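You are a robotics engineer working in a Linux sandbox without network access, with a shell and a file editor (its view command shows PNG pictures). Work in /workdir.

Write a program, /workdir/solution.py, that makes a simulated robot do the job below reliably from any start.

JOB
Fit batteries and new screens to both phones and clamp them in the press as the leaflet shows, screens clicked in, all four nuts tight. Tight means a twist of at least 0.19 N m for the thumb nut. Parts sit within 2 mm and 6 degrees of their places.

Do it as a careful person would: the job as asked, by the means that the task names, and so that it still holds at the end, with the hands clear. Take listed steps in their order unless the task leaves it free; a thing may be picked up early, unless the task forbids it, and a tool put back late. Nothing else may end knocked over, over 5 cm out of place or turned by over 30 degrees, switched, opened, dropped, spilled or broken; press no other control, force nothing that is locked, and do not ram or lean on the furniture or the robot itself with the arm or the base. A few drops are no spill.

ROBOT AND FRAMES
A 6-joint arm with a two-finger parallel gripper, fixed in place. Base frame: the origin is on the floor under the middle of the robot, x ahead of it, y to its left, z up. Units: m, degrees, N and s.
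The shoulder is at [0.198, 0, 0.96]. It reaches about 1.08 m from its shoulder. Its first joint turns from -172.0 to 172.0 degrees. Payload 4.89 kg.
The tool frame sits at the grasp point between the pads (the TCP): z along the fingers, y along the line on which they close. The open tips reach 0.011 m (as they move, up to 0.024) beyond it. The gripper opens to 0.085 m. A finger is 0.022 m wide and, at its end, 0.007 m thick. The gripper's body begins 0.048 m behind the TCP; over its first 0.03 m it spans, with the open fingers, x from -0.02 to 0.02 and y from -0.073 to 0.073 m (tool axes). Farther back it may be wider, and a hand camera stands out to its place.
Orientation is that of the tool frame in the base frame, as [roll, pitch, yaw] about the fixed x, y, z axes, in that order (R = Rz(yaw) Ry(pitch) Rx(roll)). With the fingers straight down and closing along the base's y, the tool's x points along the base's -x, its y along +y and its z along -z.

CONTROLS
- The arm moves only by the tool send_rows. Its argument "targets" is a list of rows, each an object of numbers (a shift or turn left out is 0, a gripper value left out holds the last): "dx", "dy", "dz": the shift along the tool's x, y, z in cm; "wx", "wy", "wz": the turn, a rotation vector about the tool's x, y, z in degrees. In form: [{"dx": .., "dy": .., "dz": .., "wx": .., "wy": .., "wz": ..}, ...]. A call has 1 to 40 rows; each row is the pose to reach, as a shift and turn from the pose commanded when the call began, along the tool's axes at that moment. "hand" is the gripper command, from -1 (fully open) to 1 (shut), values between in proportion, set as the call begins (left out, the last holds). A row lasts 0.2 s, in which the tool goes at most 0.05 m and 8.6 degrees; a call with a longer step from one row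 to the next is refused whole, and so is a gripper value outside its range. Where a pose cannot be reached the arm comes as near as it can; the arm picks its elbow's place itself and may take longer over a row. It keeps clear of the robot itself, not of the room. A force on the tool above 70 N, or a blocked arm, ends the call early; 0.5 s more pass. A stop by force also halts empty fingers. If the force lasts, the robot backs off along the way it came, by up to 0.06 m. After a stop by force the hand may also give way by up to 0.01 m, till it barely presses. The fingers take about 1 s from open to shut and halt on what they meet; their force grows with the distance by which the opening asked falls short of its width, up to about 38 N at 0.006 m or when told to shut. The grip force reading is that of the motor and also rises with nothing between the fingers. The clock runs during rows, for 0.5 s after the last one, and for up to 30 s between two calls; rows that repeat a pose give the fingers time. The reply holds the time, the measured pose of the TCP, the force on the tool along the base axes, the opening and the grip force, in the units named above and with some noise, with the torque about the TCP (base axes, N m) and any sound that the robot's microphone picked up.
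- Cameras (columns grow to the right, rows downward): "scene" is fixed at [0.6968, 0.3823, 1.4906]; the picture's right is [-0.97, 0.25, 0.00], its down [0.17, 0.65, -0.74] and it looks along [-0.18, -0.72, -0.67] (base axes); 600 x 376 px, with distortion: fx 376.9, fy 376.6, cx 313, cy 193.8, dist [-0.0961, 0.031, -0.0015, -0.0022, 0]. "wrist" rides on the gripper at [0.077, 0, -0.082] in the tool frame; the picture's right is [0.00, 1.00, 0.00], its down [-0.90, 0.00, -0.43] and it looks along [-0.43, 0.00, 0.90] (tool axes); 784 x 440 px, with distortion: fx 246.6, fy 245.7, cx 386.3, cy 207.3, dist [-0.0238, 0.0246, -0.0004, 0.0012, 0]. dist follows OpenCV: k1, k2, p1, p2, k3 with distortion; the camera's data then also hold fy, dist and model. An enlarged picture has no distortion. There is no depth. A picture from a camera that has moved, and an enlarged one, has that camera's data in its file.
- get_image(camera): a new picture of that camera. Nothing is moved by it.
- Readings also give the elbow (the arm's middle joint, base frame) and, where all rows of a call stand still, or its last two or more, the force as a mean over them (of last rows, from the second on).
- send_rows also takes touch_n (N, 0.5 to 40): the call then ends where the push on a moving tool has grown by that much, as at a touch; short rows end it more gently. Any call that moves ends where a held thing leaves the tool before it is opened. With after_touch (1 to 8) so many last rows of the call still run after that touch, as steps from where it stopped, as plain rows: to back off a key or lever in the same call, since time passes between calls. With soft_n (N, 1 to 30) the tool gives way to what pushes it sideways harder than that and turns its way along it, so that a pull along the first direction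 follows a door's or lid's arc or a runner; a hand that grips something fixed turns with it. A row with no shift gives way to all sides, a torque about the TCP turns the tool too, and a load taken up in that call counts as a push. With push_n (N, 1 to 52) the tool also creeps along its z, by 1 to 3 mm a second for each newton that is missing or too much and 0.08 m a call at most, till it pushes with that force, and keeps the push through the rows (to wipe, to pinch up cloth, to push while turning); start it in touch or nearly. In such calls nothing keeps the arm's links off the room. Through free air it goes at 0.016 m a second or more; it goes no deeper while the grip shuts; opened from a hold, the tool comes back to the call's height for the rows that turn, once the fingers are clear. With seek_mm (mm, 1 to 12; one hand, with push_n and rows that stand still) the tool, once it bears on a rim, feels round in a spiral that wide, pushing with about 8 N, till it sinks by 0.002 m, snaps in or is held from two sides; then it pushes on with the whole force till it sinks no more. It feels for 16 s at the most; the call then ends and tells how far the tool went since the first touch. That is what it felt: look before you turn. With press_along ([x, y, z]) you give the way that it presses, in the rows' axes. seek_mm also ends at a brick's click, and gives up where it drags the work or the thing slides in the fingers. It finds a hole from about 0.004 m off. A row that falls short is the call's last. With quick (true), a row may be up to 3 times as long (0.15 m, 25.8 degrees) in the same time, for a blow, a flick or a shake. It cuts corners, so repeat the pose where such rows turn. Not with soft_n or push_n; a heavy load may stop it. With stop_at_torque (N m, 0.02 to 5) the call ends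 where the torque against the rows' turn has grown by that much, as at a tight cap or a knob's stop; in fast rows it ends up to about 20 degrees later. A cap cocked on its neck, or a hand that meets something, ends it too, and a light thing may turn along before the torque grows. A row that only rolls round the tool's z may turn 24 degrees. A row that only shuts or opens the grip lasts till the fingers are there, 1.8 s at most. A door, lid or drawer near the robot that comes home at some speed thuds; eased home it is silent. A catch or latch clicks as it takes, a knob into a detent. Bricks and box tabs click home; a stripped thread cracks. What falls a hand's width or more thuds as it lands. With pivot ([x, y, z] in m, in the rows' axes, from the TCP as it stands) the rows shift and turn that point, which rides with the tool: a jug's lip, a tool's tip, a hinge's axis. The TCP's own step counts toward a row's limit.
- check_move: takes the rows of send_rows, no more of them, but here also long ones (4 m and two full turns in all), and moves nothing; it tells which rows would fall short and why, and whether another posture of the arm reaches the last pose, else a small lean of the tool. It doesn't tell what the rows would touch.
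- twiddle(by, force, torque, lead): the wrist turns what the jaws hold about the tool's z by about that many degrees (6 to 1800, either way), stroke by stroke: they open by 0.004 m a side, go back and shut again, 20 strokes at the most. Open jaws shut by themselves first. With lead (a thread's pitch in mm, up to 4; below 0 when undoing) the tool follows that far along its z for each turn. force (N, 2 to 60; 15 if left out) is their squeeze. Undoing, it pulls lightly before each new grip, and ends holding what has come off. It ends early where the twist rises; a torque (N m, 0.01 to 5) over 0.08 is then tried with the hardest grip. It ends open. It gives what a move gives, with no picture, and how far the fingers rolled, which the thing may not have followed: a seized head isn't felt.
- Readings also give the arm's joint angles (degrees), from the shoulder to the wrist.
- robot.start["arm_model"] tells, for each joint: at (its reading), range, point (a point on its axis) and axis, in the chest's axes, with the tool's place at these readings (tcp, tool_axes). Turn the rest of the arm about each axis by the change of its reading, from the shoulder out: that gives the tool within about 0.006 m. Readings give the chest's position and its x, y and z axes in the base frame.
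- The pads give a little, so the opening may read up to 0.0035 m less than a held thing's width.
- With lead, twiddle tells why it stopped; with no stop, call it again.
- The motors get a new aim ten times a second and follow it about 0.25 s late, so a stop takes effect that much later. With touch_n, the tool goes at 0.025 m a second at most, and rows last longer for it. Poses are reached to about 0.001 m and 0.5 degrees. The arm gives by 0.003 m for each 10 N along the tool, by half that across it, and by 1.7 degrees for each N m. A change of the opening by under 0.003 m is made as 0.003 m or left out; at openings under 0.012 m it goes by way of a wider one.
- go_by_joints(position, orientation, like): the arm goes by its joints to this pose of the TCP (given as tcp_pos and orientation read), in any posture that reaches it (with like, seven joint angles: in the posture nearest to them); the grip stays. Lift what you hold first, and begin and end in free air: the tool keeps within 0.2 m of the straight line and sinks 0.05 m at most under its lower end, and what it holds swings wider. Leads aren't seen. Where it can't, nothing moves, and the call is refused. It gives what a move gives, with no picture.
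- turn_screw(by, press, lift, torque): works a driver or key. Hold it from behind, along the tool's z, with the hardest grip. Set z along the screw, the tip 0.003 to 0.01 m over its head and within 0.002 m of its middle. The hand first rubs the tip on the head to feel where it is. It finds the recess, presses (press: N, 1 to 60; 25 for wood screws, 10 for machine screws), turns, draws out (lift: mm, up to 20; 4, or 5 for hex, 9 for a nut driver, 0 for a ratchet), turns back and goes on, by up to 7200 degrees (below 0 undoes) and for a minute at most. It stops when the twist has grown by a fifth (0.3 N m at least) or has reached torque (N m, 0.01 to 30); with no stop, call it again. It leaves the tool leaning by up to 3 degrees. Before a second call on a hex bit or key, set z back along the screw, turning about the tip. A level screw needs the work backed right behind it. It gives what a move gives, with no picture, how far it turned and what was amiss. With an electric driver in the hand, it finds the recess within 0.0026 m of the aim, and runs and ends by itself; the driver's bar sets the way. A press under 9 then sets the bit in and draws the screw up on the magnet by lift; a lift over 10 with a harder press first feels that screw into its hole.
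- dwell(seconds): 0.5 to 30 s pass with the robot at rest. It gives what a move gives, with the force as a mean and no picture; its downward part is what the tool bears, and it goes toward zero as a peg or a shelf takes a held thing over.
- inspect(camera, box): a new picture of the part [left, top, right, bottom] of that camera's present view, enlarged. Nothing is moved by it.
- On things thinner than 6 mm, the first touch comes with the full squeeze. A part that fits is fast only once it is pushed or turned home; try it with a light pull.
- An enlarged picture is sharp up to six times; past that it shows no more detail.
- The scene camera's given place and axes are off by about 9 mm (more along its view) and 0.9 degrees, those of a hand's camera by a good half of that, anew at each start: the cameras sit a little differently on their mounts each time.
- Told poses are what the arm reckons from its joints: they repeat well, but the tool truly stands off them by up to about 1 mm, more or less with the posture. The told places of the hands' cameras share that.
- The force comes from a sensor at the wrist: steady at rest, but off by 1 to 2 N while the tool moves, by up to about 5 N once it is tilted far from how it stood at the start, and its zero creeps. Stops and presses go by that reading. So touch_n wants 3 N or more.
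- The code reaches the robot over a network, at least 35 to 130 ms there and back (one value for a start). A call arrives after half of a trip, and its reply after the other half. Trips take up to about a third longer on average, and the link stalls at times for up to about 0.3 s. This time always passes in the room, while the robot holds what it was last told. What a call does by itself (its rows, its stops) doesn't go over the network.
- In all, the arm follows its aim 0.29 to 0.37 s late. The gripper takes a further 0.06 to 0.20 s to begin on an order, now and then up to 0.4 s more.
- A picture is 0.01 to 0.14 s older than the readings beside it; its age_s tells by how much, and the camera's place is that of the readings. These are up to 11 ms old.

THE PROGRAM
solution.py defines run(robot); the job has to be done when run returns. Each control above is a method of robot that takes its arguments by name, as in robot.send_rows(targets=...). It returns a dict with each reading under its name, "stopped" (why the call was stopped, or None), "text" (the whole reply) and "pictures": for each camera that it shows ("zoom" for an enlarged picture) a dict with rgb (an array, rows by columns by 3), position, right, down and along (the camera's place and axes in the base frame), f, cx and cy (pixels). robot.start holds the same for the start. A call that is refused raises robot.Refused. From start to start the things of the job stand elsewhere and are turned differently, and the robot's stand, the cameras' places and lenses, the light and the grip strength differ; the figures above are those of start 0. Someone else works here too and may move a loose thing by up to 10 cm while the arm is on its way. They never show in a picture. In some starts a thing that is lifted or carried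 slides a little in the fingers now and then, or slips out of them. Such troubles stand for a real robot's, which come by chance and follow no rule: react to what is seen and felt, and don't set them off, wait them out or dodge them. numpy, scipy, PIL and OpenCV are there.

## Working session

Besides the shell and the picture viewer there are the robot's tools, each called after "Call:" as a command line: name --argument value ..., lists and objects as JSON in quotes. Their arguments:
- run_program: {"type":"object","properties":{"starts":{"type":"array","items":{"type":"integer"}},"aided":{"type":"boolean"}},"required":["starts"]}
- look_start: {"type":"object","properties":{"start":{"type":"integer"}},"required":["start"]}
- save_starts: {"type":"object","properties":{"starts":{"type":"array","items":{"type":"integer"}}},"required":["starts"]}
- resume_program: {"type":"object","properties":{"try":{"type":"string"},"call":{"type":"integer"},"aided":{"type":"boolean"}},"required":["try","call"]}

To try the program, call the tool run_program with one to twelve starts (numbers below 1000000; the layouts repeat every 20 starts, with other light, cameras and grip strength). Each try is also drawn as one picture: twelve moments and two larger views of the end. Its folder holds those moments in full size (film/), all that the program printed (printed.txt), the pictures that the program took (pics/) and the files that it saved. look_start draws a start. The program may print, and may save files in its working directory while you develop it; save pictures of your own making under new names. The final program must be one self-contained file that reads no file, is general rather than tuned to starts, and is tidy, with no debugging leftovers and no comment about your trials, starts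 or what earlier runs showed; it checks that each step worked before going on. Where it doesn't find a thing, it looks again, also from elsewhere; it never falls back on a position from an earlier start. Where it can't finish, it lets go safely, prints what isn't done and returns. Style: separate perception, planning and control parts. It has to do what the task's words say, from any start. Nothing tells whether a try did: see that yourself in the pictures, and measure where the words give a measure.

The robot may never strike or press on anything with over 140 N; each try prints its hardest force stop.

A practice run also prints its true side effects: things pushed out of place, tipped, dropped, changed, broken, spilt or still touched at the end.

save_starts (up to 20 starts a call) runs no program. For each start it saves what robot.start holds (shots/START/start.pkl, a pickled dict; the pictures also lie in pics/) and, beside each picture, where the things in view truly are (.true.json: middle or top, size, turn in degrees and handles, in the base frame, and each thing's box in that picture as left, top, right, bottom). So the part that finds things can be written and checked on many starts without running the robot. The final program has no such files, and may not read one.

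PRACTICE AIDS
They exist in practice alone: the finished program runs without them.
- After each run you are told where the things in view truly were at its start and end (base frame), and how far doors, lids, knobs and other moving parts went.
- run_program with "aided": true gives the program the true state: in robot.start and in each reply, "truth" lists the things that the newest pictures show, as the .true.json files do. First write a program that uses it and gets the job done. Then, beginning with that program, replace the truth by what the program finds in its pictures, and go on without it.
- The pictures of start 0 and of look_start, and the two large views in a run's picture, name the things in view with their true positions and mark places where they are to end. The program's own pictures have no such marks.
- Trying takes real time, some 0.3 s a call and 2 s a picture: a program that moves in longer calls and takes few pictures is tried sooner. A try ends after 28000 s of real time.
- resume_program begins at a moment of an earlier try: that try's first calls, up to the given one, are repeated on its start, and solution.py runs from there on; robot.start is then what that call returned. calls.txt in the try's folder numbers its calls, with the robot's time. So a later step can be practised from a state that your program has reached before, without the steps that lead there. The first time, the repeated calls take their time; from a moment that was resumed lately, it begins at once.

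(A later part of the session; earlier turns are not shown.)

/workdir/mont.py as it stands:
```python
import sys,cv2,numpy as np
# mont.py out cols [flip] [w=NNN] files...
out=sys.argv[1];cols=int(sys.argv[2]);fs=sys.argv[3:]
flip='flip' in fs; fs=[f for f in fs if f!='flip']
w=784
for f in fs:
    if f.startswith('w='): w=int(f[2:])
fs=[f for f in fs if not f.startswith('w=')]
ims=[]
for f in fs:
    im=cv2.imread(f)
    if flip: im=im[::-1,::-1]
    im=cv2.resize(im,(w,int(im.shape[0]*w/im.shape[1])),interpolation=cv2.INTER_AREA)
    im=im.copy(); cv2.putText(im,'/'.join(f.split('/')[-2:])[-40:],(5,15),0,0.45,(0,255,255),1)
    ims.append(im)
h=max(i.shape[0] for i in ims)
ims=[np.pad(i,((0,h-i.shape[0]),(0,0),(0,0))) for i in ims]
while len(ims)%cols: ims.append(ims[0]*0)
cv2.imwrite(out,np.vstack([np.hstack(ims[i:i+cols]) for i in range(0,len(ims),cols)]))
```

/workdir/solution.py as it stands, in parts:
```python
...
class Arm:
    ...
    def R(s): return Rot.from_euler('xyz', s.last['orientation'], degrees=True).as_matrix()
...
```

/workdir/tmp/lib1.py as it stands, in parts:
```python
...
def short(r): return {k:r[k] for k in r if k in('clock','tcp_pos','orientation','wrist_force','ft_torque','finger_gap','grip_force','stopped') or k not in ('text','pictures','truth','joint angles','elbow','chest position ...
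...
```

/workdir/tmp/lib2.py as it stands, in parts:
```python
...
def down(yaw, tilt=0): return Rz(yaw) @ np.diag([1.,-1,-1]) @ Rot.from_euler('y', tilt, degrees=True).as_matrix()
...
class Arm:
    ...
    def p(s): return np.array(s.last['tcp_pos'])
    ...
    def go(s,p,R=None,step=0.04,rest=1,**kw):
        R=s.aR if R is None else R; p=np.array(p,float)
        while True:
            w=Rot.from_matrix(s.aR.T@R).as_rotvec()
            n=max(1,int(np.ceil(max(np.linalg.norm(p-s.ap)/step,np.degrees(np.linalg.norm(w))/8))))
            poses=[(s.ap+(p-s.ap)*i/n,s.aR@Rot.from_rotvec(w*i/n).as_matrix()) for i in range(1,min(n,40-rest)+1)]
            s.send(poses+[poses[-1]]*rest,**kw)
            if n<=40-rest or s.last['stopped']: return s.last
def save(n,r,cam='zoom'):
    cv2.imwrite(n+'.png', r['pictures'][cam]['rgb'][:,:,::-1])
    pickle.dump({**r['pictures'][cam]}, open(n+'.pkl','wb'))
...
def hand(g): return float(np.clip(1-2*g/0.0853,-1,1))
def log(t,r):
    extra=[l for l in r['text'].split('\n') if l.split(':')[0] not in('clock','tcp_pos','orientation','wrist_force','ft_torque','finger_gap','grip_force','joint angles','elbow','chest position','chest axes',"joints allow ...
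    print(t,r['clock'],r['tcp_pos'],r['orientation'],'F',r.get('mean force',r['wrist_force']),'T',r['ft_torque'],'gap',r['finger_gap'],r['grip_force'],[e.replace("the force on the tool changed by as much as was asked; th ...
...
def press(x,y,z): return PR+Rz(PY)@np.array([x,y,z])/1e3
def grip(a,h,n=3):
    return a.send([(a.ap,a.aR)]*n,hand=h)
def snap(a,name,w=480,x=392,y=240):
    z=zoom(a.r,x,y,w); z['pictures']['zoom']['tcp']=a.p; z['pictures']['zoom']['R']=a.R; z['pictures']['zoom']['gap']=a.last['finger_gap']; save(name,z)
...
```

```bash
cd /workdir; R=runs/011_start0; python3 mont.py tmp/a.png 3 w=640 $R/body_pre.png $R/body_over.png $R/bat_over.png $R/scr_over.png $R/pad_over.png $R/plate_over.png $R/wash_pre.png $R/wash_over.png $R/nut_over.png; R=runs/006_start0;  python3 mont.py tmp/b.png 3 w=640 $R/press0.png $R/press5.png $R/body2.png $R/scr2.png $R/plate2.png $R/bat2.png
```

```text
(no output)
```

View /workdir/tmp/a.png

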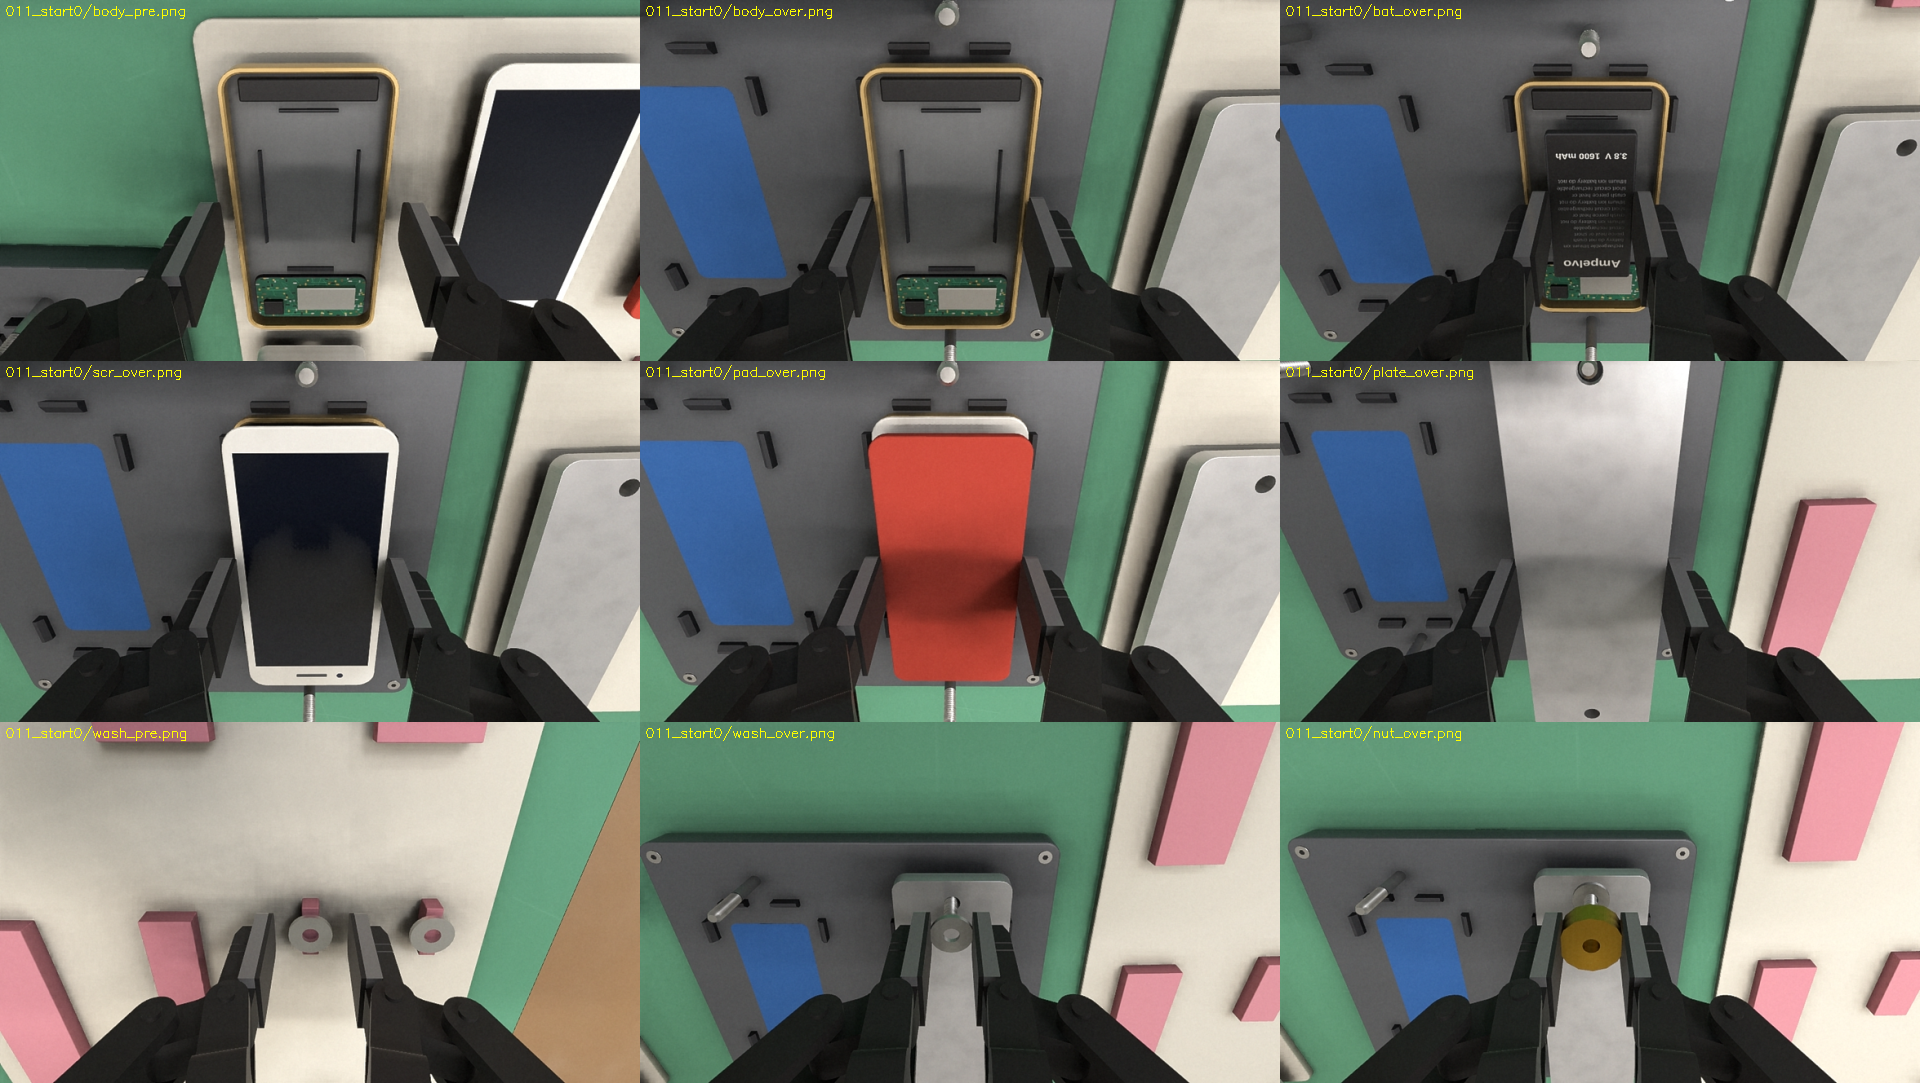

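View /workdir/tmp/b.png

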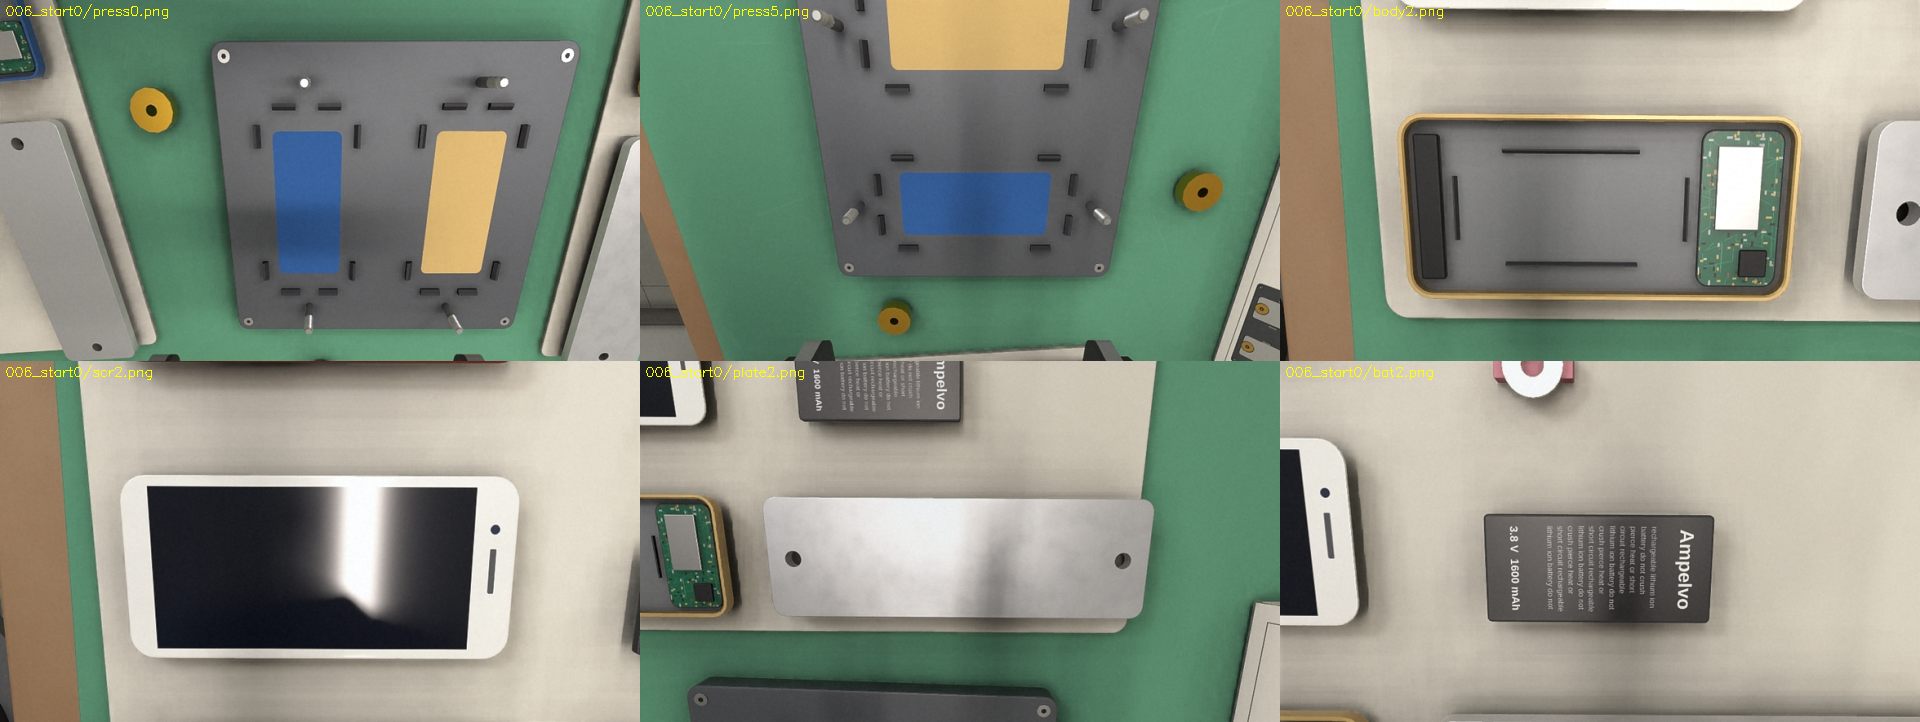

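```bash
cd /workdir; python3 -c "
import numpy as np; np.set_printoptions(precision=4,suppress=True); print(np.load('tmp/x0.npy'))"; cat tmp/lib2.py > solution.py; cat >> solution.py <<'E'
def run(robot):
    a=Arm(robot)
    t0=time.time()
    a.go([a.p[0],a.p[1],1.1]); a.go(press(0,0,0)+[0.03,-0.03,0.16],down(PY+270,10))
    print('moved',time.time()-t0,a.last['clock'])
    for i,box in enumerate([[0,0,784,440],[292,20,492,420],[242,50,542,350],[200,60,600,285],[300,100,500,212],[340,110,470,183],[300.5,100.5,500.5,212.5]]):
        t0=time.time()
        z=robot.inspect(camera='wrist',box=box); p=z['pictures']['zoom']; print(box,p['rgb'].shape,p['f'],p['cx'],p['cy'],p.get('fy'),p['along'],time.time()-t0, z['text'][:300]); save(f'box{i}',z)
    z=robot.inspect(camera='scene',box=[0,0,600,376]); p=z['pictures']['zoom']; print(p['rgb'].shape,p['f'],p['cx'],p['cy']); save('scene',z)
    a.go(press(-250,60,0)+[0.0,0.0,0.10],down(PY+270,0))
    for g in (85,62,36,20,0):
        t0=time.time(); r=grip(a,hand(g/1e3),6); print(time.time()-t0); log('g',r); snap(a,f'gap{g}',784)
E
```

```text
[ 0.0014 -0.0056 -0.0098  0.0033 -0.0055 -0.0011  0.5892 -0.4608  0.7537
 -2.3556  0.0441  0.1001  0.052  -1.8704 -0.742   0.0024  0.0016  0.0023]
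```

Call:
run_program --starts '[0]'

```text
start 0: the program ran to its end; ended at 20 s after 21 calls; force stops 0; side effects: none; picture: runs/013_start0/film.png
truly, at the start (base frame, m): gold phone body middle [0.619, -0.244, 0.756], turned -133.0 degrees; slim battery middle [0.774, -0.284, 0.755], turned -133.0 degrees; silicone pad middle [0.74, -0.116, 0.755], turned -133.0 degrees; press plate middle [0.746, -0.365, 0.757], turned -133.0 degrees; washer middle [0.801, -0.226, 0.754], turned -133.0 degrees; washer middle [0.835, -0.19, 0.754], turned -133.0 degrees; blue phone body middle [0.32, -0.531, 0.756], turned -131.0 degrees; slim battery middle [0.375, -0.681, 0.755], turned -131.0 degrees; silicone pad middle [0.205, -0.664, 0.755], turned -131.0 degrees; press plate middle [0.453, -0.645, 0.757], turned -131.0 degrees; washer middle [0.321, -0.714, 0.754], turned -131.0 degrees; washer middle [0.288, -0.752, 0.754], turned -131.0 degrees; white screen middle [0.679, -0.18, 0.754], turned -133.0 degrees; thumb nut middle [0.912, -0.31, 0.752], turned 81.0 degrees; thumb nut middle [0.84, -0.059, 0.747], turned -150.0 degrees; black screen middle [0.263, -0.598, 0.754], turned -131.0 degrees
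truly, at the end (base frame, m): gold phone body middle [0.619, -0.244, 0.756], turned -133.0 degrees; slim battery middle [0.774, -0.284, 0.755], turned -133.0 degrees; silicone pad middle [0.74, -0.116, 0.755], turned -133.0 degrees; press plate middle [0.746, -0.365, 0.757], turned -133.0 degrees; washer middle [0.801, -0.226, 0.754], turned -133.0 degrees; washer middle [0.835, -0.19, 0.754], turned -133.0 degrees; blue phone body middle [0.32, -0.531, 0.756], turned -131.0 degrees; slim battery middle [0.375, -0.681, 0.755], turned -131.0 degrees; silicone pad middle [0.205, -0.664, 0.755], turned -131.0 degrees; press plate middle [0.453, -0.645, 0.757], turned -131.0 degrees; white screen middle [0.679, -0.18, 0.754], turned -133.0 degrees; thumb nut middle [0.912, -0.31, 0.752], turned 81.0 degrees; thumb nut middle [0.84, -0.059, 0.747], turned -150.0 degrees; black screen middle [0.263, -0.598, 0.754], turned -131.0 degrees; thumb nut middle [0.665, -0.599, 0.747], turned -140.0 degrees; thumb nut middle [0.44, -0.521, 0.747], turned -152.0 degrees
moved 2.249492883682251 4.6
[0, 0, 784, 440] (443, 784, 3) 246.9 389.3 208.9 None [ 0.19 -0.19 -0.96] 0.6867485046386719 1.00 times; it has an f, cx and cy of its own
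[292, 20, 492, 420] (443, 784, 3) 271.0 385.9 207.5 None [ 0.19 -0.19 -0.96] 0.4918348789215088 1.10 times; it has an f, cx and cy of its own
[242, 50, 542, 350] (443, 784, 3) 361.0 383.9 232.2 None [ 0.19 -0.19 -0.96] 0.5201206207275391 1.46 times; it has an f, cx and cy of its own
[200, 60, 600, 285] (443, 784, 3) 481.5 366.6 289.8 None [ 0.19 -0.19 -0.96] 0.5595951080322266 1.95 times; it has an f, cx and cy of its own
[300, 100, 500, 212] (443, 784, 3) 962.2 338.7 423.7 None [ 0.19 -0.19 -0.96] 0.48525309562683105 3.90 times; it has an f, cx and cy of its own
[340, 110, 470, 183] (443, 784, 3) 1482.5 279.7 589.6 None [ 0.19 -0.19 -0.96] 0.5288922786712646 6.01 times; it has an f, cx and cy of its own
[300.5, 100.5, 500.5, 212.5] (443, 784, 3) 962.2 337.0 421.5 None [ 0.19 -0.19 -0.96] 0.5326061248779297 3.90 times; it has an f, cx and cy of its own
(377, 600, 3) 351.9 311.5 193.2
0.8968920707702637
g 10.0 [0.8086, -0.3261, 0.8547] [-180.0, 0.2, 135.0] F [0.46, 0.24, -0.36] T [-0.03, 0.1, 0.0] gap 0.0853 0.1 []
1.2652771472930908
g 12.6 [0.8086, -0.3261, 0.8546] [-180.0, 0.2, 135.0] F [0.45, 0.24, -0.37] T [-0.06, 0.11, -0.01] gap 0.0623 0.1 []
1.1063282489776611
g 15.1 [0.8086, -0.3261, 0.8546] [-180.0, 0.2, 135.0] F [0.44, 0.28, -0.38] T [-0.06, 0.05, 0.0] gap 0.0365 0.2 []
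1.063645839691162
g 17.6 [0.8086, -0.3261, 0.8547] [-180.0, 0.2, 135.0] F [0.43, 0.3, -0.39] T [0.03, 0.12, 0.0] gap 0.0203 0.0 []
1.2197189331054688
g 20.1 [0.8086, -0.3261, 0.8546] [-180.0, 0.2, 135.0] F [0.44, 0.29, -0.42] T [-0.05, 0.07, 0.0] gap 0.0 28.5 []
```

```bash
cd /workdir; cat > tmp/pc.py <<'E'
import numpy as np, cv2, pickle
V=[pickle.load(open(f'runs/013_start0/box{i}.pkl','rb')) for i in range(7)]
ref=V[5]
for i in (0,1,2,3,4,6):
    v=V[i]; s=v['f']/ref['f']
    # warp the sharp reference down into v (blur first), then measure the residual similarity
    g=cv2.GaussianBlur(cv2.cvtColor(ref['rgb'],cv2.COLOR_RGB2GRAY).astype(np.float32),(0,0),0.6/s)
    h=cv2.cvtColor(v['rgb'],cv2.COLOR_RGB2GRAY).astype(np.float32)
    M=np.float32([[s,0,v['cx']-s*ref['cx']],[0,s,v['cy']-s*ref['cy']]])
    W=M.copy()
    cc,W=cv2.findTransformECC(g,h,W,cv2.MOTION_AFFINE,(3,200,1e-7),None,1)
    c=np.array([392,221,1]); print(i,round(s,3),round(cc,4),'shift px in this view',W@c-M@c,'expected if centres at .5:',-0.5*(1-s),'scale',W[0,0]/s,W[1,1]/s)
E
python3 tmp/pc.py; R=runs/013_start0; python3 mont.py tmp/a.png 2 $R/gap85.png $R/gap62.png $R/gap20.png $R/box5.png
```

```text
0 0.167 0.9972 shift px in this view [-0.25070305 -1.4430059 ] expected if centres at .5: -0.4167284991568297 scale 1.0039449 0.9643913
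1 0.183 0.9971 shift px in this view [-0.25154645 -1.6269652 ] expected if centres at .5: -0.40860033726812817 scale 1.003565 0.9652099
2 0.244 0.9977 shift px in this view [-0.17187029 -1.15126495] expected if centres at .5: -0.37824620573355816 scale 1.0029356 0.98497516
3 0.325 0.9982 shift px in this view [-0.24160933 -0.45761641] expected if centres at .5: -0.3376053962900506 scale 1.001748 1.0002993
4 0.649 0.9989 shift px in this view [ 0.0353951  -0.21445177] expected if centres at .5: -0.1754806070826307 scale 1.0008892 1.0010905
6 0.649 0.9989 shift px in this view [-0.00553221 -0.27449583] expected if centres at .5: -0.1754806070826307 scale 1.001025 0.9985087
```

View /workdir/tmp/a.png

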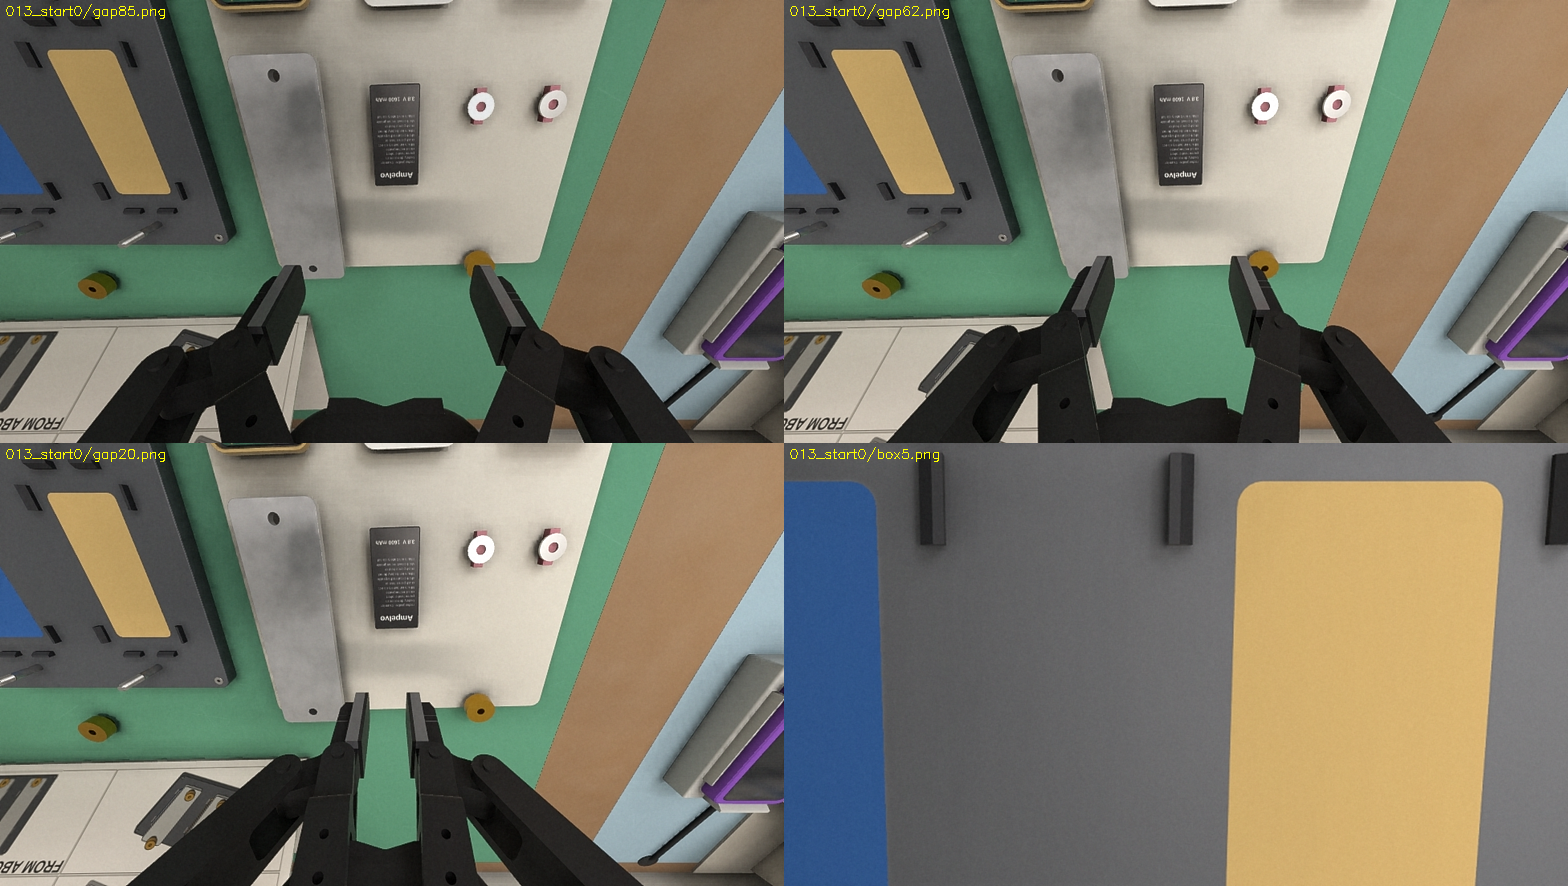

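```bash
mkdir -p /workdir/src; cd /workdir/src
cat > a_geometry.py <<'E'
"""Fit batteries and new screens to two phones and clamp them in the screen press.

Lengths are in millimetres and angles in degrees, except in the calls to the robot.
The frame of a part has its origin in the middle of the underside, x across, y towards the
phone's top end and z up. The frame of the press lies in the middle of its upper face, with
the gold bay at -x.
"""
from dataclasses import dataclass
from typing import Callable

import cv2
import numpy as np
from scipy.ndimage import gaussian_filter1d
from scipy.optimize import least_squares
from scipy.spatial.transform import Rotation


class Trouble(Exception):
    """A step could not be done."""


# ======================================================================================
# Geometry
# ======================================================================================

def turn(axis, angle):
    return Rotation.from_euler(axis, angle, degrees=True).as_matrix()


def wrap(angle):
    return (angle + 180.0) % 360.0 - 180.0


def length(vector):
    return float(np.linalg.norm(vector))


class Pose:
    """A rigid placement. `pose @ other` chains two poses, `pose @ points` maps points."""

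    def __init__(self, p=(0.0, 0.0, 0.0), R=np.eye(3)):
        self.p, self.R = np.array(p, float), np.array(R, float)

    @staticmethod
    def level(p, yaw=0.0):
        return Pose(p, turn("z", yaw))

    @staticmethod
    def from_twist(twist):
        """From a shift and a rotation vector."""
        return Pose(twist[:3], cv2.Rodrigues(np.radians(np.array(twist[3:6], float)))[0])

    def twist(self):
        return np.r_[self.p, Rotation.from_matrix(self.R).as_rotvec(degrees=True)]

    def __matmul__(self, other):
        if isinstance(other, Pose):
            return Pose(self.p + self.R @ other.p, self.R @ other.R)
        return np.asarray(other, float) @ self.R.T + self.p

    def inverse(self):
        return Pose(-self.R.T @ self.p, self.R.T)

    def raised(self, height):
        return Pose(self.p + (0.0, 0.0, height), self.R)

    def at_height(self, z):
        return self.raised(z - self.p[2])

    @property
    def yaw(self):
        return float(np.degrees(np.arctan2(self.R[1, 0], self.R[0, 0])))

    @property
    def tilt(self):
        """The angle between the z axis and the vertical line."""
        return float(np.degrees(np.arccos(min(1.0, abs(self.R[2, 2])))))


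def pointing_down(heading, lean=0.0):
    """The tool's orientation with the camera's side towards `heading`."""
    return turn("z", heading) @ np.diag([1.0, -1.0, -1.0]) @ turn("y", lean)


def box_corners(xs, ys, zs):
    return np.array([(x, y, z) for x in xs for y in ys for z in zs], float)


E
cat > d_control.py <<'E'
# ======================================================================================
# Control
# ======================================================================================

class Arm:
    """Moves the tool to poses in the base frame.

    Rows count from the commanded pose, which the readings show only to about a millimetre, so
    that pose is reckoned from the rows sent and corrected by the readings in a Kalman filter.
    """
    SCATTER = np.array([0.32] * 3 + [0.15] * 3) ** 2
    MAX_ROWS = 40

    def __init__(self, robot):
        self.robot = robot
        self.take_reading(robot.start)

    def take_reading(self, reply):
        """Start the reckoning afresh from a reply."""
        self.reply = reply
        self.aim, self.doubt = self.pose, np.diag(2 * self.SCATTER)

    @property
    def pose(self):
        return Pose(1000 * np.array(self.reply["tcp_pos"]), turn("xyz", self.reply["orientation"]))

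    @property
    def gap(self):
        return 1000 * self.reply["finger_gap"]

    @property
    def force(self):
        return np.array(self.reply.get("mean force", self.reply["wrist_force"]), float)

    def send(self, poses, gap=None, **options):
        """Run one row for each pose; tell whether the call was stopped."""
        steps = [(self.aim.inverse() @ pose).twist().round(1) for pose in poses]
        rows = [dict(zip(("dx", "dy", "dz", "wx", "wy", "wz"), map(float, [*step[:3] / 10, *step[3:]])))
                for step in steps]
        if gap is not None:
            options["hand"] = float(np.clip(1 - 2 * gap / FULL_GAP, -1, 1))
        reply = self.robot.send_rows(targets=rows, **options)
        stop = reply["stopped"]
        if stop and "touch_n" in options and "as much as was asked" in stop:
            self.reply = reply
            way = self.aim.R @ steps[-1][:3] / length(steps[-1][:3])
            self.aim = Pose(self.aim.p + way * (way @ (self.pose.p - self.aim.p)), self.aim.R)
            self.doubt[:3, :3] += np.outer(way, way) * self.SCATTER[0]
        elif stop or "push_n" in options:
            self.take_reading(reply)
        else:
            self.reply = reply
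            self.reckon(steps[-1])
        return bool(stop)

    def reckon(self, step):
        shift = self.aim.R @ step[:3]
        self.aim = self.aim @ Pose.from_twist(step)
        spread = np.eye(6)
        spread[:3, 3:] = np.radians(np.cross(np.eye(3), shift)).T
        self.doubt = spread @ self.doubt @ spread.T + np.diag(0.01 * self.SCATTER)
        moved = np.array([length(shift[:2]) > 3] * 2 + [abs(shift[2]) > 3] + [length(step[3:]) > 1.5] * 3)
        if moved.any():
            error = Pose(self.pose.p - self.aim.p, self.pose.R @ self.aim.R.T).twist()
            seen = np.eye(6)[moved]
            gain = self.doubt @ seen.T @ np.linalg.inv(seen @ self.doubt @ seen.T + np.diag(self.SCATTER[moved]))
            fix = Pose.from_twist(gain @ error[moved])
            self.aim = Pose(self.aim.p + fix.p, fix.R @ self.aim.R)
            self.doubt -= gain @ seen @ self.doubt

    def move(self, goal, step=40.0, **options):
        """Go straight to a pose, `step` millimetres a row; tell whether the way was cut short."""
        while True:
            way = (self.aim.inverse() @ goal).twist()
            count = max(1, int(np.ceil(max(length(way[:3]) / step, length(way[3:]) / 8.0))))
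            poses = [self.aim @ Pose.from_twist(way * row / count) for row in range(1, min(count + 1, self.MAX_ROWS))]
            if self.send(poses + poses[-1:], **options):
                return True
            if count < self.MAX_ROWS:
                return False

    def grip(self, gap):
        self.send([self.aim] * 3, gap=gap)


E
cat > c_perception.py <<'E'
# ======================================================================================
# Perception
# ======================================================================================

def picture_pose(picture):
    axes = np.stack([picture["right"], picture["down"], picture["along"]], axis=1)
    u, _, vt = np.linalg.svd(axes)
    return Pose(1000 * np.array(picture["position"]), u @ vt)


def sample(image, pixels):
    """The image's values at an array of (column, row) places with at least two dimensions."""
    return cv2.remap(image, pixels.astype(np.float32), None, cv2.INTER_LINEAR, borderMode=cv2.BORDER_REPLICATE)


class View:
    """An undistorted picture and the camera that took it.

    `error` is what the told camera data lack: a twist of the mount, a shift of the picture's
    centre and a change of the focal length, the last two in hundredths of the focal length.
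    """

    def __init__(self, picture, error=np.zeros(9), tool=None, gap=FULL_GAP):
        self.picture, self.tool = picture, tool
        self.rgb = picture["rgb"].astype(np.float32)
        self.told = picture_pose(picture)
        self.correct(error)
        self.clear = np.zeros(self.rgb.shape[:2], np.uint8)
        self.clear[2:-2, 2:-2] = 1
        if tool is not None:
            for hull in finger_hulls(gap):
                cv2.fillConvexPoly(self.clear, cv2.convexHull(self.project(tool @ hull).round().astype(np.int32)), 0)

    def correct(self, error):
        f = self.picture["f"]
        self.pose = self.told @ Pose.from_twist(error)
        self.centre = np.array([self.picture["cx"], self.picture["cy"]]) - 0.5 + f * error[6:8] / 100
        self.f = f * (1 + error[8] / 100)

    def project(self, points):
        seen = (points - self.pose.p) @ self.pose.R
        return self.centre + self.f * seen[..., :2] / np.maximum(seen[..., 2:], 1.0)

    def on_level(self, pixels, z):
        """Where the rays through these pixels meet the level z."""
        rays = np.c_[(pixels - self.centre) / self.f, np.ones(len(pixels))] @ self.pose.R.T
        return self.pose.p + rays * ((z - self.pose.p[2]) / np.minimum(rays[:, 2:], -0.05))

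    def scale_at(self, point):
        """Pixels for each millimetre."""
        return self.f / max(1.0, (point - self.pose.p) @ self.pose.R[:, 2])

    def shows(self, pixels):
        places = pixels.astype(np.float32).reshape(-1, pixels.shape[-2], 2)
        return cv2.remap(self.clear, places, None, cv2.INTER_NEAREST).reshape(pixels.shape[:-1]) > 0

    def colours(self, points):
        """The colours at those of the points that are in sight."""
        pixels = self.project(points)
        return sample(self.rgb, pixels[None])[0][self.shows(pixels)]


class Matches:
    """The edges of a picture that lie within `reach` millimetres of a shape's edges."""
    STEP, BLUR, FAINTEST = 0.33, 1.0, 1.2

    def __init__(self, view, edges, pose, reach):
        top, normals = pose @ edges.points, edges.normals @ pose.R.T
        pixels = view.project(top)
        along = view.project(top + 0.1 * np.cross(pose.R[:, 2], normals)) - pixels
        along /= np.linalg.norm(along, axis=1, keepdims=True) + 1e-9
        across = along[:, ::-1] * (1, -1)
        across *= np.sign(np.sum((view.project(top + 0.1 * normals) - pixels) * across, axis=1, keepdims=True))
        feet = edges.points - np.outer(edges.walls, (0, 0, 1))
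        wall = np.maximum(0, np.sum((view.project(pose @ feet) - pixels) * across, axis=1))
        self.scale = view.scale_at(pose.p)
        reach = max(1.5, reach * self.scale)

        offsets = np.arange(-reach - 2, min(wall.max(), 60) + reach + 2, self.STEP)
        lines = pixels[:, None] + across[:, None] * offsets[:, None]
        profile = np.mean([sample(view.rgb, lines + k * along[:, None]) for k in (-2, -1, 0, 1, 2)], axis=0)
        slope = gaussian_filter1d(profile, self.BLUR / self.STEP, axis=1, order=1) / self.STEP
        strength = np.where(edges.tints.any(axis=1, keepdims=True),
                            -np.einsum("nsc,nc->ns", slope, edges.tints), np.sqrt(np.mean(slope ** 2, axis=2)))
        miss = np.minimum(abs(offsets), abs(offsets - wall[:, None]))
        peak = (strength >= np.roll(strength, 1, axis=1)) & (strength > np.roll(strength, -1, axis=1))
        peak &= (strength > self.FAINTEST) & (miss <= reach) & view.shows(lines)
        merit = peak * np.sqrt(abs(strength)) * np.exp(-(miss / reach) ** 2)
        rows, best = np.arange(len(top)), merit.argmax(axis=1).clip(1, len(offsets) - 2)
        before, at, after = (strength[rows, best + k] for k in (-1, 0, 1))
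        offset = offsets[best] + self.STEP * (before - after) / (2 * np.minimum(before - 2 * at + after, -1e-6))

        self.in_sight = view.shows(pixels + 2 * across) & view.shows(pixels - 2 * across)
        self.found = found = self.in_sight & (merit[rows, best] > 0)
        on_foot = abs(offset - wall) < abs(offset)
        self.view, self.across = view, across[found]
        self.points = np.where(on_foot[:, None], feet, edges.points)[found]
        self.pixels = (pixels + across * offset[:, None])[found]
        self.weights = np.sqrt(at[found] / (at[found] + 5.0))

    def misses(self, pose):
        """By how many pixels the shape at this pose misses each edge."""
        return np.sum((self.view.project(pose @ self.points) - self.pixels) * self.across, axis=1)

    def agreement(self, pose):
        """The share of the shape's edges in sight that the picture confirms."""
        confirmed = np.sum(abs(self.misses(pose)) < max(0.8, 0.35 * self.scale))
        return confirmed / max(self.in_sight.sum(), 0.5 * len(self.in_sight))


def fit(views, edges, guess, doubt, reaches=(3.0, 1.5, 0.7, 0.5)):
    """The pose that lays the edges on the pictures best, and how well the worst picture agrees.

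    `doubt` is the spread of the guess: three shifts and three turns in the shape's own axes.
    """
    doubt, twist = np.array(doubt, float), np.zeros(6)
    for reach in reaches:
        matches = [Matches(view, edges, guess @ Pose.from_twist(twist), reach) for view in views]
        noise = [max(0.4, 0.25 * reach * match.scale) for match in matches]

        def residuals(x):
            pose = guess @ Pose.from_twist(x)
            misses = [match.misses(pose) * match.weights / sigma for match, sigma in zip(matches, noise)]
            return np.concatenate([miss / np.sqrt(np.hypot(1, miss)) for miss in misses] + [x / doubt])

        twist = least_squares(residuals, twist, method="lm", xtol=1e-4, ftol=1e-4).x
    pose = guess @ Pose.from_twist(twist)
    return pose, min(match.agreement(pose) for match in matches)


class EdgeMap:
    """A picture laid flat on the level z round a point, as edge strengths in eight directions."""
    DIRECTIONS = 8

    def __init__(self, view, centre, radius, cell):
        self.cell, count = cell, int(radius / cell)
        self.corner = np.array(centre, float) - (count * cell, count * cell, 0)
        rows, columns = np.mgrid[:2 * count + 1, :2 * count + 1]
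        pixels = view.project(self.corner + cell * np.dstack([columns, rows, 0 * rows]))
        flat = sample(cv2.GaussianBlur(view.rgb, (0, 0), max(0.5, 0.5 * cell * view.scale_at(centre))), pixels)
        self.clear = view.shows(pixels)
        dx, dy = (cv2.Sobel(np.sqrt(flat + 10), cv2.CV_32F, *order) / 8 for order in ((1, 0), (0, 1)))
        xx, yy, xy = np.mean(dx * dx, axis=2), np.mean(dy * dy, axis=2), np.mean(dx * dy, axis=2)
        size, double_angle = np.hypot(xx - yy, 2 * xy) ** 0.5, np.arctan2(2 * xy, xx - yy)
        strength = size ** 2 / (size ** 2 + 0.2 ** 2) * (cv2.erode(self.clear.astype(np.uint8), None) > 0)
        self.layers = []
        for direction in range(self.DIRECTIONS):
            layer = strength * np.maximum(0, np.cos(double_angle - 2 * np.pi * direction / self.DIRECTIONS)) ** 2
            self.layers.append((255 * (0.5 * layer + 0.5 * cv2.dilate(layer, None))).astype(np.uint8))

    def candidates(self, edges, yaws, count):
        """The level poses (at the map's height) where the edges find most support, best first."""
        pick = np.linspace(0, len(edges.points) - 1, min(72, len(edges.points))).astype(int)
        points, normals = edges.points[pick] / self.cell, edges.normals[pick]
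        pad = int(np.linalg.norm(points[:, :2], axis=1).max()) + 2
        layers, size = [np.pad(layer, pad).astype(np.uint16) for layer in self.layers], len(self.clear)
        best, best_yaw = np.zeros((size, size), np.uint16), np.zeros((size, size))
        for yaw in yaws:
            shifts = (points @ turn("z", yaw).T).round().astype(int) + pad
            angles = np.degrees(np.arctan2(normals[:, 1], normals[:, 0])) + yaw
            total = np.zeros_like(best)
            for (x, y, _), direction in zip(shifts, np.round(angles / 180 * self.DIRECTIONS).astype(int)):
                total += layers[direction % self.DIRECTIONS][y:y + size, x:x + size]
            best_yaw[total > best] = yaw
            best = np.maximum(best, total)
        rows, columns = np.nonzero((best == cv2.dilate(best, np.ones((7, 7)))) & self.clear & (best > 50 * len(pick)))
        order = np.argsort(-best[rows, columns].astype(int))[:count]
        return [Pose.level(self.corner + self.cell * np.array([x, y, 0]), best_yaw[y, x])
                for y, x in zip(rows[order], columns[order])]


class Camera:
    """The wrist camera."""

    def __init__(self, robot, arm):
        self.robot, self.arm = robot, arm
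        self.full = robot.start["pictures"]["wrist"]
        self.told_mount = arm.pose.inverse() @ picture_pose(self.full)
        self.error = np.zeros(9)

    @property
    def mount(self):
        return self.told_mount @ Pose.from_twist(self.error)

    def shoot(self, points=None):
        """Take a picture, enlarged so that it just holds the points."""
        size = np.array(self.full["rgb"].shape[1::-1], float)
        low, high = np.zeros(2), size
        if points is not None:
            seen = (self.arm.pose @ self.mount).inverse() @ points
            pixels = (self.full["cx"], self.full["cy"]) + self.full["f"] * seen[:, :2] / np.maximum(seen[:, 2:], 1.0)
            low, high = pixels.min(axis=0).clip(0, size), pixels.max(axis=0).clip(0, size)
            half = size / 2 * np.clip(((high - low) / size).max(), 1 / 6, 1)
            middle = ((low + high) / 2).clip(half, size - half)
            low, high = np.maximum(middle - half, 0), np.minimum(middle + half, size)
        picture = self.robot.inspect(camera="wrist", box=[*map(float, low), *map(float, high)])["pictures"]["zoom"]
        return View(picture, self.error, picture_pose(picture) @ self.told_mount.inverse(), self.arm.gap)

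    def calibrate(self, views, sightings):
        """Find the camera's error from several views of the press; return the press's pose."""
        matches = [Matches(view, LABELS, pose, 1.0) for view, pose in zip(views, sightings)]
        guess = Pose.level(sightings[0].p, sightings[0].yaw)
        doubt = np.array([10, 10, 10, 2, 2, 2, 0.5, 0.5, 0.5])

        def residuals(x):
            for view in views:
                view.correct(x[:9])
            misses = np.concatenate([match.misses(guess @ Pose.level(x[9:12], x[12])) for match in matches]) / 0.5
            return np.r_[misses / np.sqrt(np.hypot(1, misses)), x[:9] / doubt]

        x = least_squares(residuals, np.r_[self.error, np.zeros(4)], method="lm").x
        self.error = x[:9]
        return guess @ Pose.level(x[9:12], x[12]), float(np.median(abs(residuals(x)))) * 0.5


def find_mat(robot):
    """The middle of the green work mat, from the scene camera; None if it shows none."""
    height, width = robot.start["pictures"]["scene"]["rgb"].shape[:2]
    view = View(robot.inspect(camera="scene", box=[0, 0, width, height])["pictures"]["zoom"])
    red, green, blue = cv2.split(view.rgb)
    rows, columns = np.nonzero((green > 1.2 * red) & (green > 1.1 * blue) & (green > 40))
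    if len(rows) < 200:
        return None
    return np.median(view.on_level(np.c_[columns, rows], BENCH_HEIGHT), axis=0)


E
cat > b_models.py <<'E'
# ======================================================================================
# What the gripper, the press and the parts are like
# ======================================================================================

BENCH_HEIGHT = 750.0    # a first guess only: the height of the press is measured
FULL_GAP = 85.3


def tip_reach(gap):
    """How far the fingertips stand out beyond the TCP."""
    return float(np.interp(gap, [0, 17.1, 25.2, 34.5, 42.3, 51.3, 59.2, 68.4, FULL_GAP],
                           [24.1, 24.2, 23.8, 23.0, 22.1, 20.6, 19.0, 16.8, 11.0]))


def finger_hulls(gap):
    """Convex bodies in the tool's frame that enclose the fingers and their links."""
    inner, tip = gap / 2, tip_reach(gap)
    pad = box_corners((-12, 12), (inner - 0.5, inner + 9), (tip - 39, tip + 1))
    back = np.r_[box_corners((-9, 9), (inner + 5, inner + 11), [tip - 10]),
                 box_corners((-15, 15), (inner + 2, inner + 26), [tip - 42])]
    links = np.r_[box_corners((-21, 21), (inner + 1, inner + 32), [tip - 36]), box_corners((-21, 21), (4, 75), [-75])]
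    palm = box_corners((-40, 40), (-40, 40), (-75, -62))
    return [hull * (1, side, 1) for hull in (pad, back, links) for side in (-1, 1)] + [palm]


@dataclass(frozen=True)
class Edges:
    """Points along the edges of a shape."""
    points: np.ndarray
    normals: np.ndarray     # level, and pointing off the face that the edge bounds
    walls: np.ndarray       # the height of the wall that drops from each point
    tints: np.ndarray       # the colour that fades across the edge; zero where any change counts

    def __add__(self, other):
        return Edges(*(np.concatenate(pair) for pair in zip(vars(self).values(), vars(other).values())))


ANY, LIGHT, DARK = (0, 0, 0), (0.33, 0.33, 0.33), (-0.33, -0.33, -0.33)
YELLOW, BLUE, RED = (0.5, 0.2, -0.7), (-0.7, 0, 0.7), (0.7, -0.7, 0)


def outline(width, extent, radius, centre, tint, wall=0.0, spacing=3.0):
    """The edge of a rectangle with rounded corners."""
    points, normals = [], []
    for quarter in range(4):
        out, side = (width / 2, extent / 2) if quarter % 2 == 0 else (extent / 2, width / 2)
        count = int(2 * (side - radius) / spacing)
        arc = [turn("z", angle)[:, 0] for angle in np.linspace(0, 90, 2 * int(1.6 * radius / spacing) + 1)[1::2]]
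        straight = [(out, y, 0) for y in np.linspace(radius - side, side - radius, 2 * count + 1)[1::2]]
        corner = [(out - radius, side - radius, 0) + radius * normal for normal in arc]
        points += [turn("z", 90 * quarter) @ point for point in straight + corner]
        normals += [turn("z", 90 * quarter) @ normal for normal in [(1, 0, 0)] * count + arc]
    return Edges(np.array(points) + centre, np.array(normals), np.full(len(points), wall),
                 np.tile(np.array(tint, float), (len(points), 1)))


def circle(diameter, centre, tint, wall=0.0):
    return outline(diameter, diameter, diameter / 2, centre, tint, wall, spacing=1.3)


def patch(xs, ys, z):
    """Points spread over a rectangle."""
    return box_corners(np.linspace(*xs, 5), np.linspace(*ys, 5), [z])


BAY_OFFSET, STUD_OFFSET, STUD_HEIGHT = 52.0, 78.0, 33.5
PRESS_SIZE, PRESS_THICKNESS = (215.0, 199.0), 14.0
LABELS = outline(44, 100, 4, (-BAY_OFFSET, 0, 0), YELLOW) + outline(44, 100, 4, (BAY_OFFSET, 0, 0), BLUE)


E
cat > ../build.sh <<'E'
#!/bin/bash
# build.sh [tail files...] : joins the parts into solution.py
cd /workdir; cat src/[a-z]_*.py "$@" > solution.py; cat src/[a-z]_*.py > tmp/sol.py
E
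chmod +x ../build.sh; cd ..; ./build.sh
cat > tmp/t1.py <<'E'
import sys,pickle,time; sys.path.insert(0,'tmp')
from sol import *
np.set_printoptions(precision=2,suppress=True,linewidth=200)
V=[View(pickle.load(open(f'runs/006_start0/press{i}.pkl','rb'))) for i in range(13)]
S=[]
for v in V:
    t=time.time(); m=EdgeMap(v,(570,-450,750),150,2.0); c=m.candidates(LABELS,np.arange(0,180,4),3); t1=time.time()
    r=[fit([v],LABELS,c[0]@Pose.level((0,0,0),f),(20,20,20,3,3,10),(6,3,1.5,0.7,0.5)) for f in (0,180)]
    p,q=max(r,key=lambda a:a[1]); print(c[0].p,c[0].yaw,p.p,round(p.yaw,2),round(p.tilt,2),[round(a[1],2) for a in r],round(t1-t,2),round(time.time()-t1,2)); S.append(p)
cam=Camera.__new__(Camera); cam.error=np.zeros(9)
t=time.time();P,res=cam.calibrate(V,S); print(P.p,P.yaw,res,cam.error,time.time()-t)
s=pickle.load(open('shots/0/start.pkl','rb'))
mount=Pose(1000*np.array(s['tcp_pos']),turn('xyz',s['orientation'])).inverse()@picture_pose(s['pictures']['wrist'])
ims=[]
for g in (85,62,36,20):
    p=pickle.load(open(f'runs/013_start0/gap{g}.pkl','rb')); v=View(p,cam.error,picture_pose(p)@mount.inverse(),p['gap']*1e3)
    im=(p['rgb'][...,::-1]**0.6*9).clip(0,255).astype(np.uint8).copy(); cs,_=cv2.findContours(v.clear,1,1); cv2.drawContours(im,cs,-1,(0,0,255),1); ims.append(im[220:])
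cv2.imwrite('tmp/a.png',np.vstack([np.hstack(ims[:2]),np.hstack(ims[2:])]))
E
python3 tmp/t1.py
```

```text
[ 596. -468.  750.] 43.99999999999999 [ 595.43 -468.02  748.34] -134.94 0.4 [np.float64(0.0), np.float64(1.0)] 0.03 0.02
[ 594. -468.  750.] 43.99999999999999 [ 595.24 -468.16  747.87] -134.93 0.42 [np.float64(0.0), np.float64(1.0)] 0.03 0.02
[ 594. -466.  750.] 43.99999999999999 [ 594.55 -466.69  745.64] -134.97 0.49 [np.float64(0.0), np.float64(1.0)] 0.03 0.02
[ 598. -470.  750.] 43.99999999999999 [ 596.42 -468.91  751.97] -134.88 0.33 [np.float64(0.0), np.float64(1.0)] 0.02 0.03
[ 588. -470.  750.] 43.99999999999999 [ 588.38 -470.35  748.17] -134.93 0.4 [np.float64(0.0), np.float64(1.0)] 0.03 0.02
[ 582. -466.  750.] 43.99999999999999 [ 581.53 -467.17  747.88] -134.95 0.25 [np.float64(0.0), np.float64(1.0)] 0.02 0.03
[ 580. -468.  750.] 43.99999999999999 [ 580.68 -467.94  751.54] -134.92 0.21 [np.float64(0.0), np.float64(1.0)] 0.03 0.03
[ 584. -466.  750.] 43.99999999999999 [ 583.22 -465.92  745.3 ] -135.01 0.48 [np.float64(0.0), np.float64(1.0)] 0.03 0.03
[ 598. -462.  750.] 43.99999999999999 [ 598.85 -461.62  748.3 ] -134.93 0.4 [np.float64(0.0), np.float64(1.0)] 0.03 0.03
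[ 596. -456.  750.] 43.99999999999999 [ 596.69 -454.73  748.24] -134.97 0.27 [np.float64(0.0), np.float64(1.0)] 0.03 0.03
[ 598. -452.  750.] 43.99999999999999 [ 597.39 -453.63  752.02] -134.93 0.21 [np.float64(0.0), np.float64(1.0)] 0.03 0.02
[ 594. -456.  750.] 43.99999999999999 [ 595.29 -455.85  745.61] -135.0 0.39 [np.float64(0.0), np.float64(1.0)] 0.03 0.03
[ 596. -468.  750.] 43.99999999999999 [ 595.65 -468.01  748.26] -134.9 0.42 [np.float64(0.0), np.float64(1.0)] 0.03 0.03
[ 589.24 -460.85  753.73] -135.0702411457646 0.15369078963824645 [  1.99  -5.35 -10.06   0.24  -0.38  -0.    -0.18  -0.07   0.35] 0.1726830005645752
```

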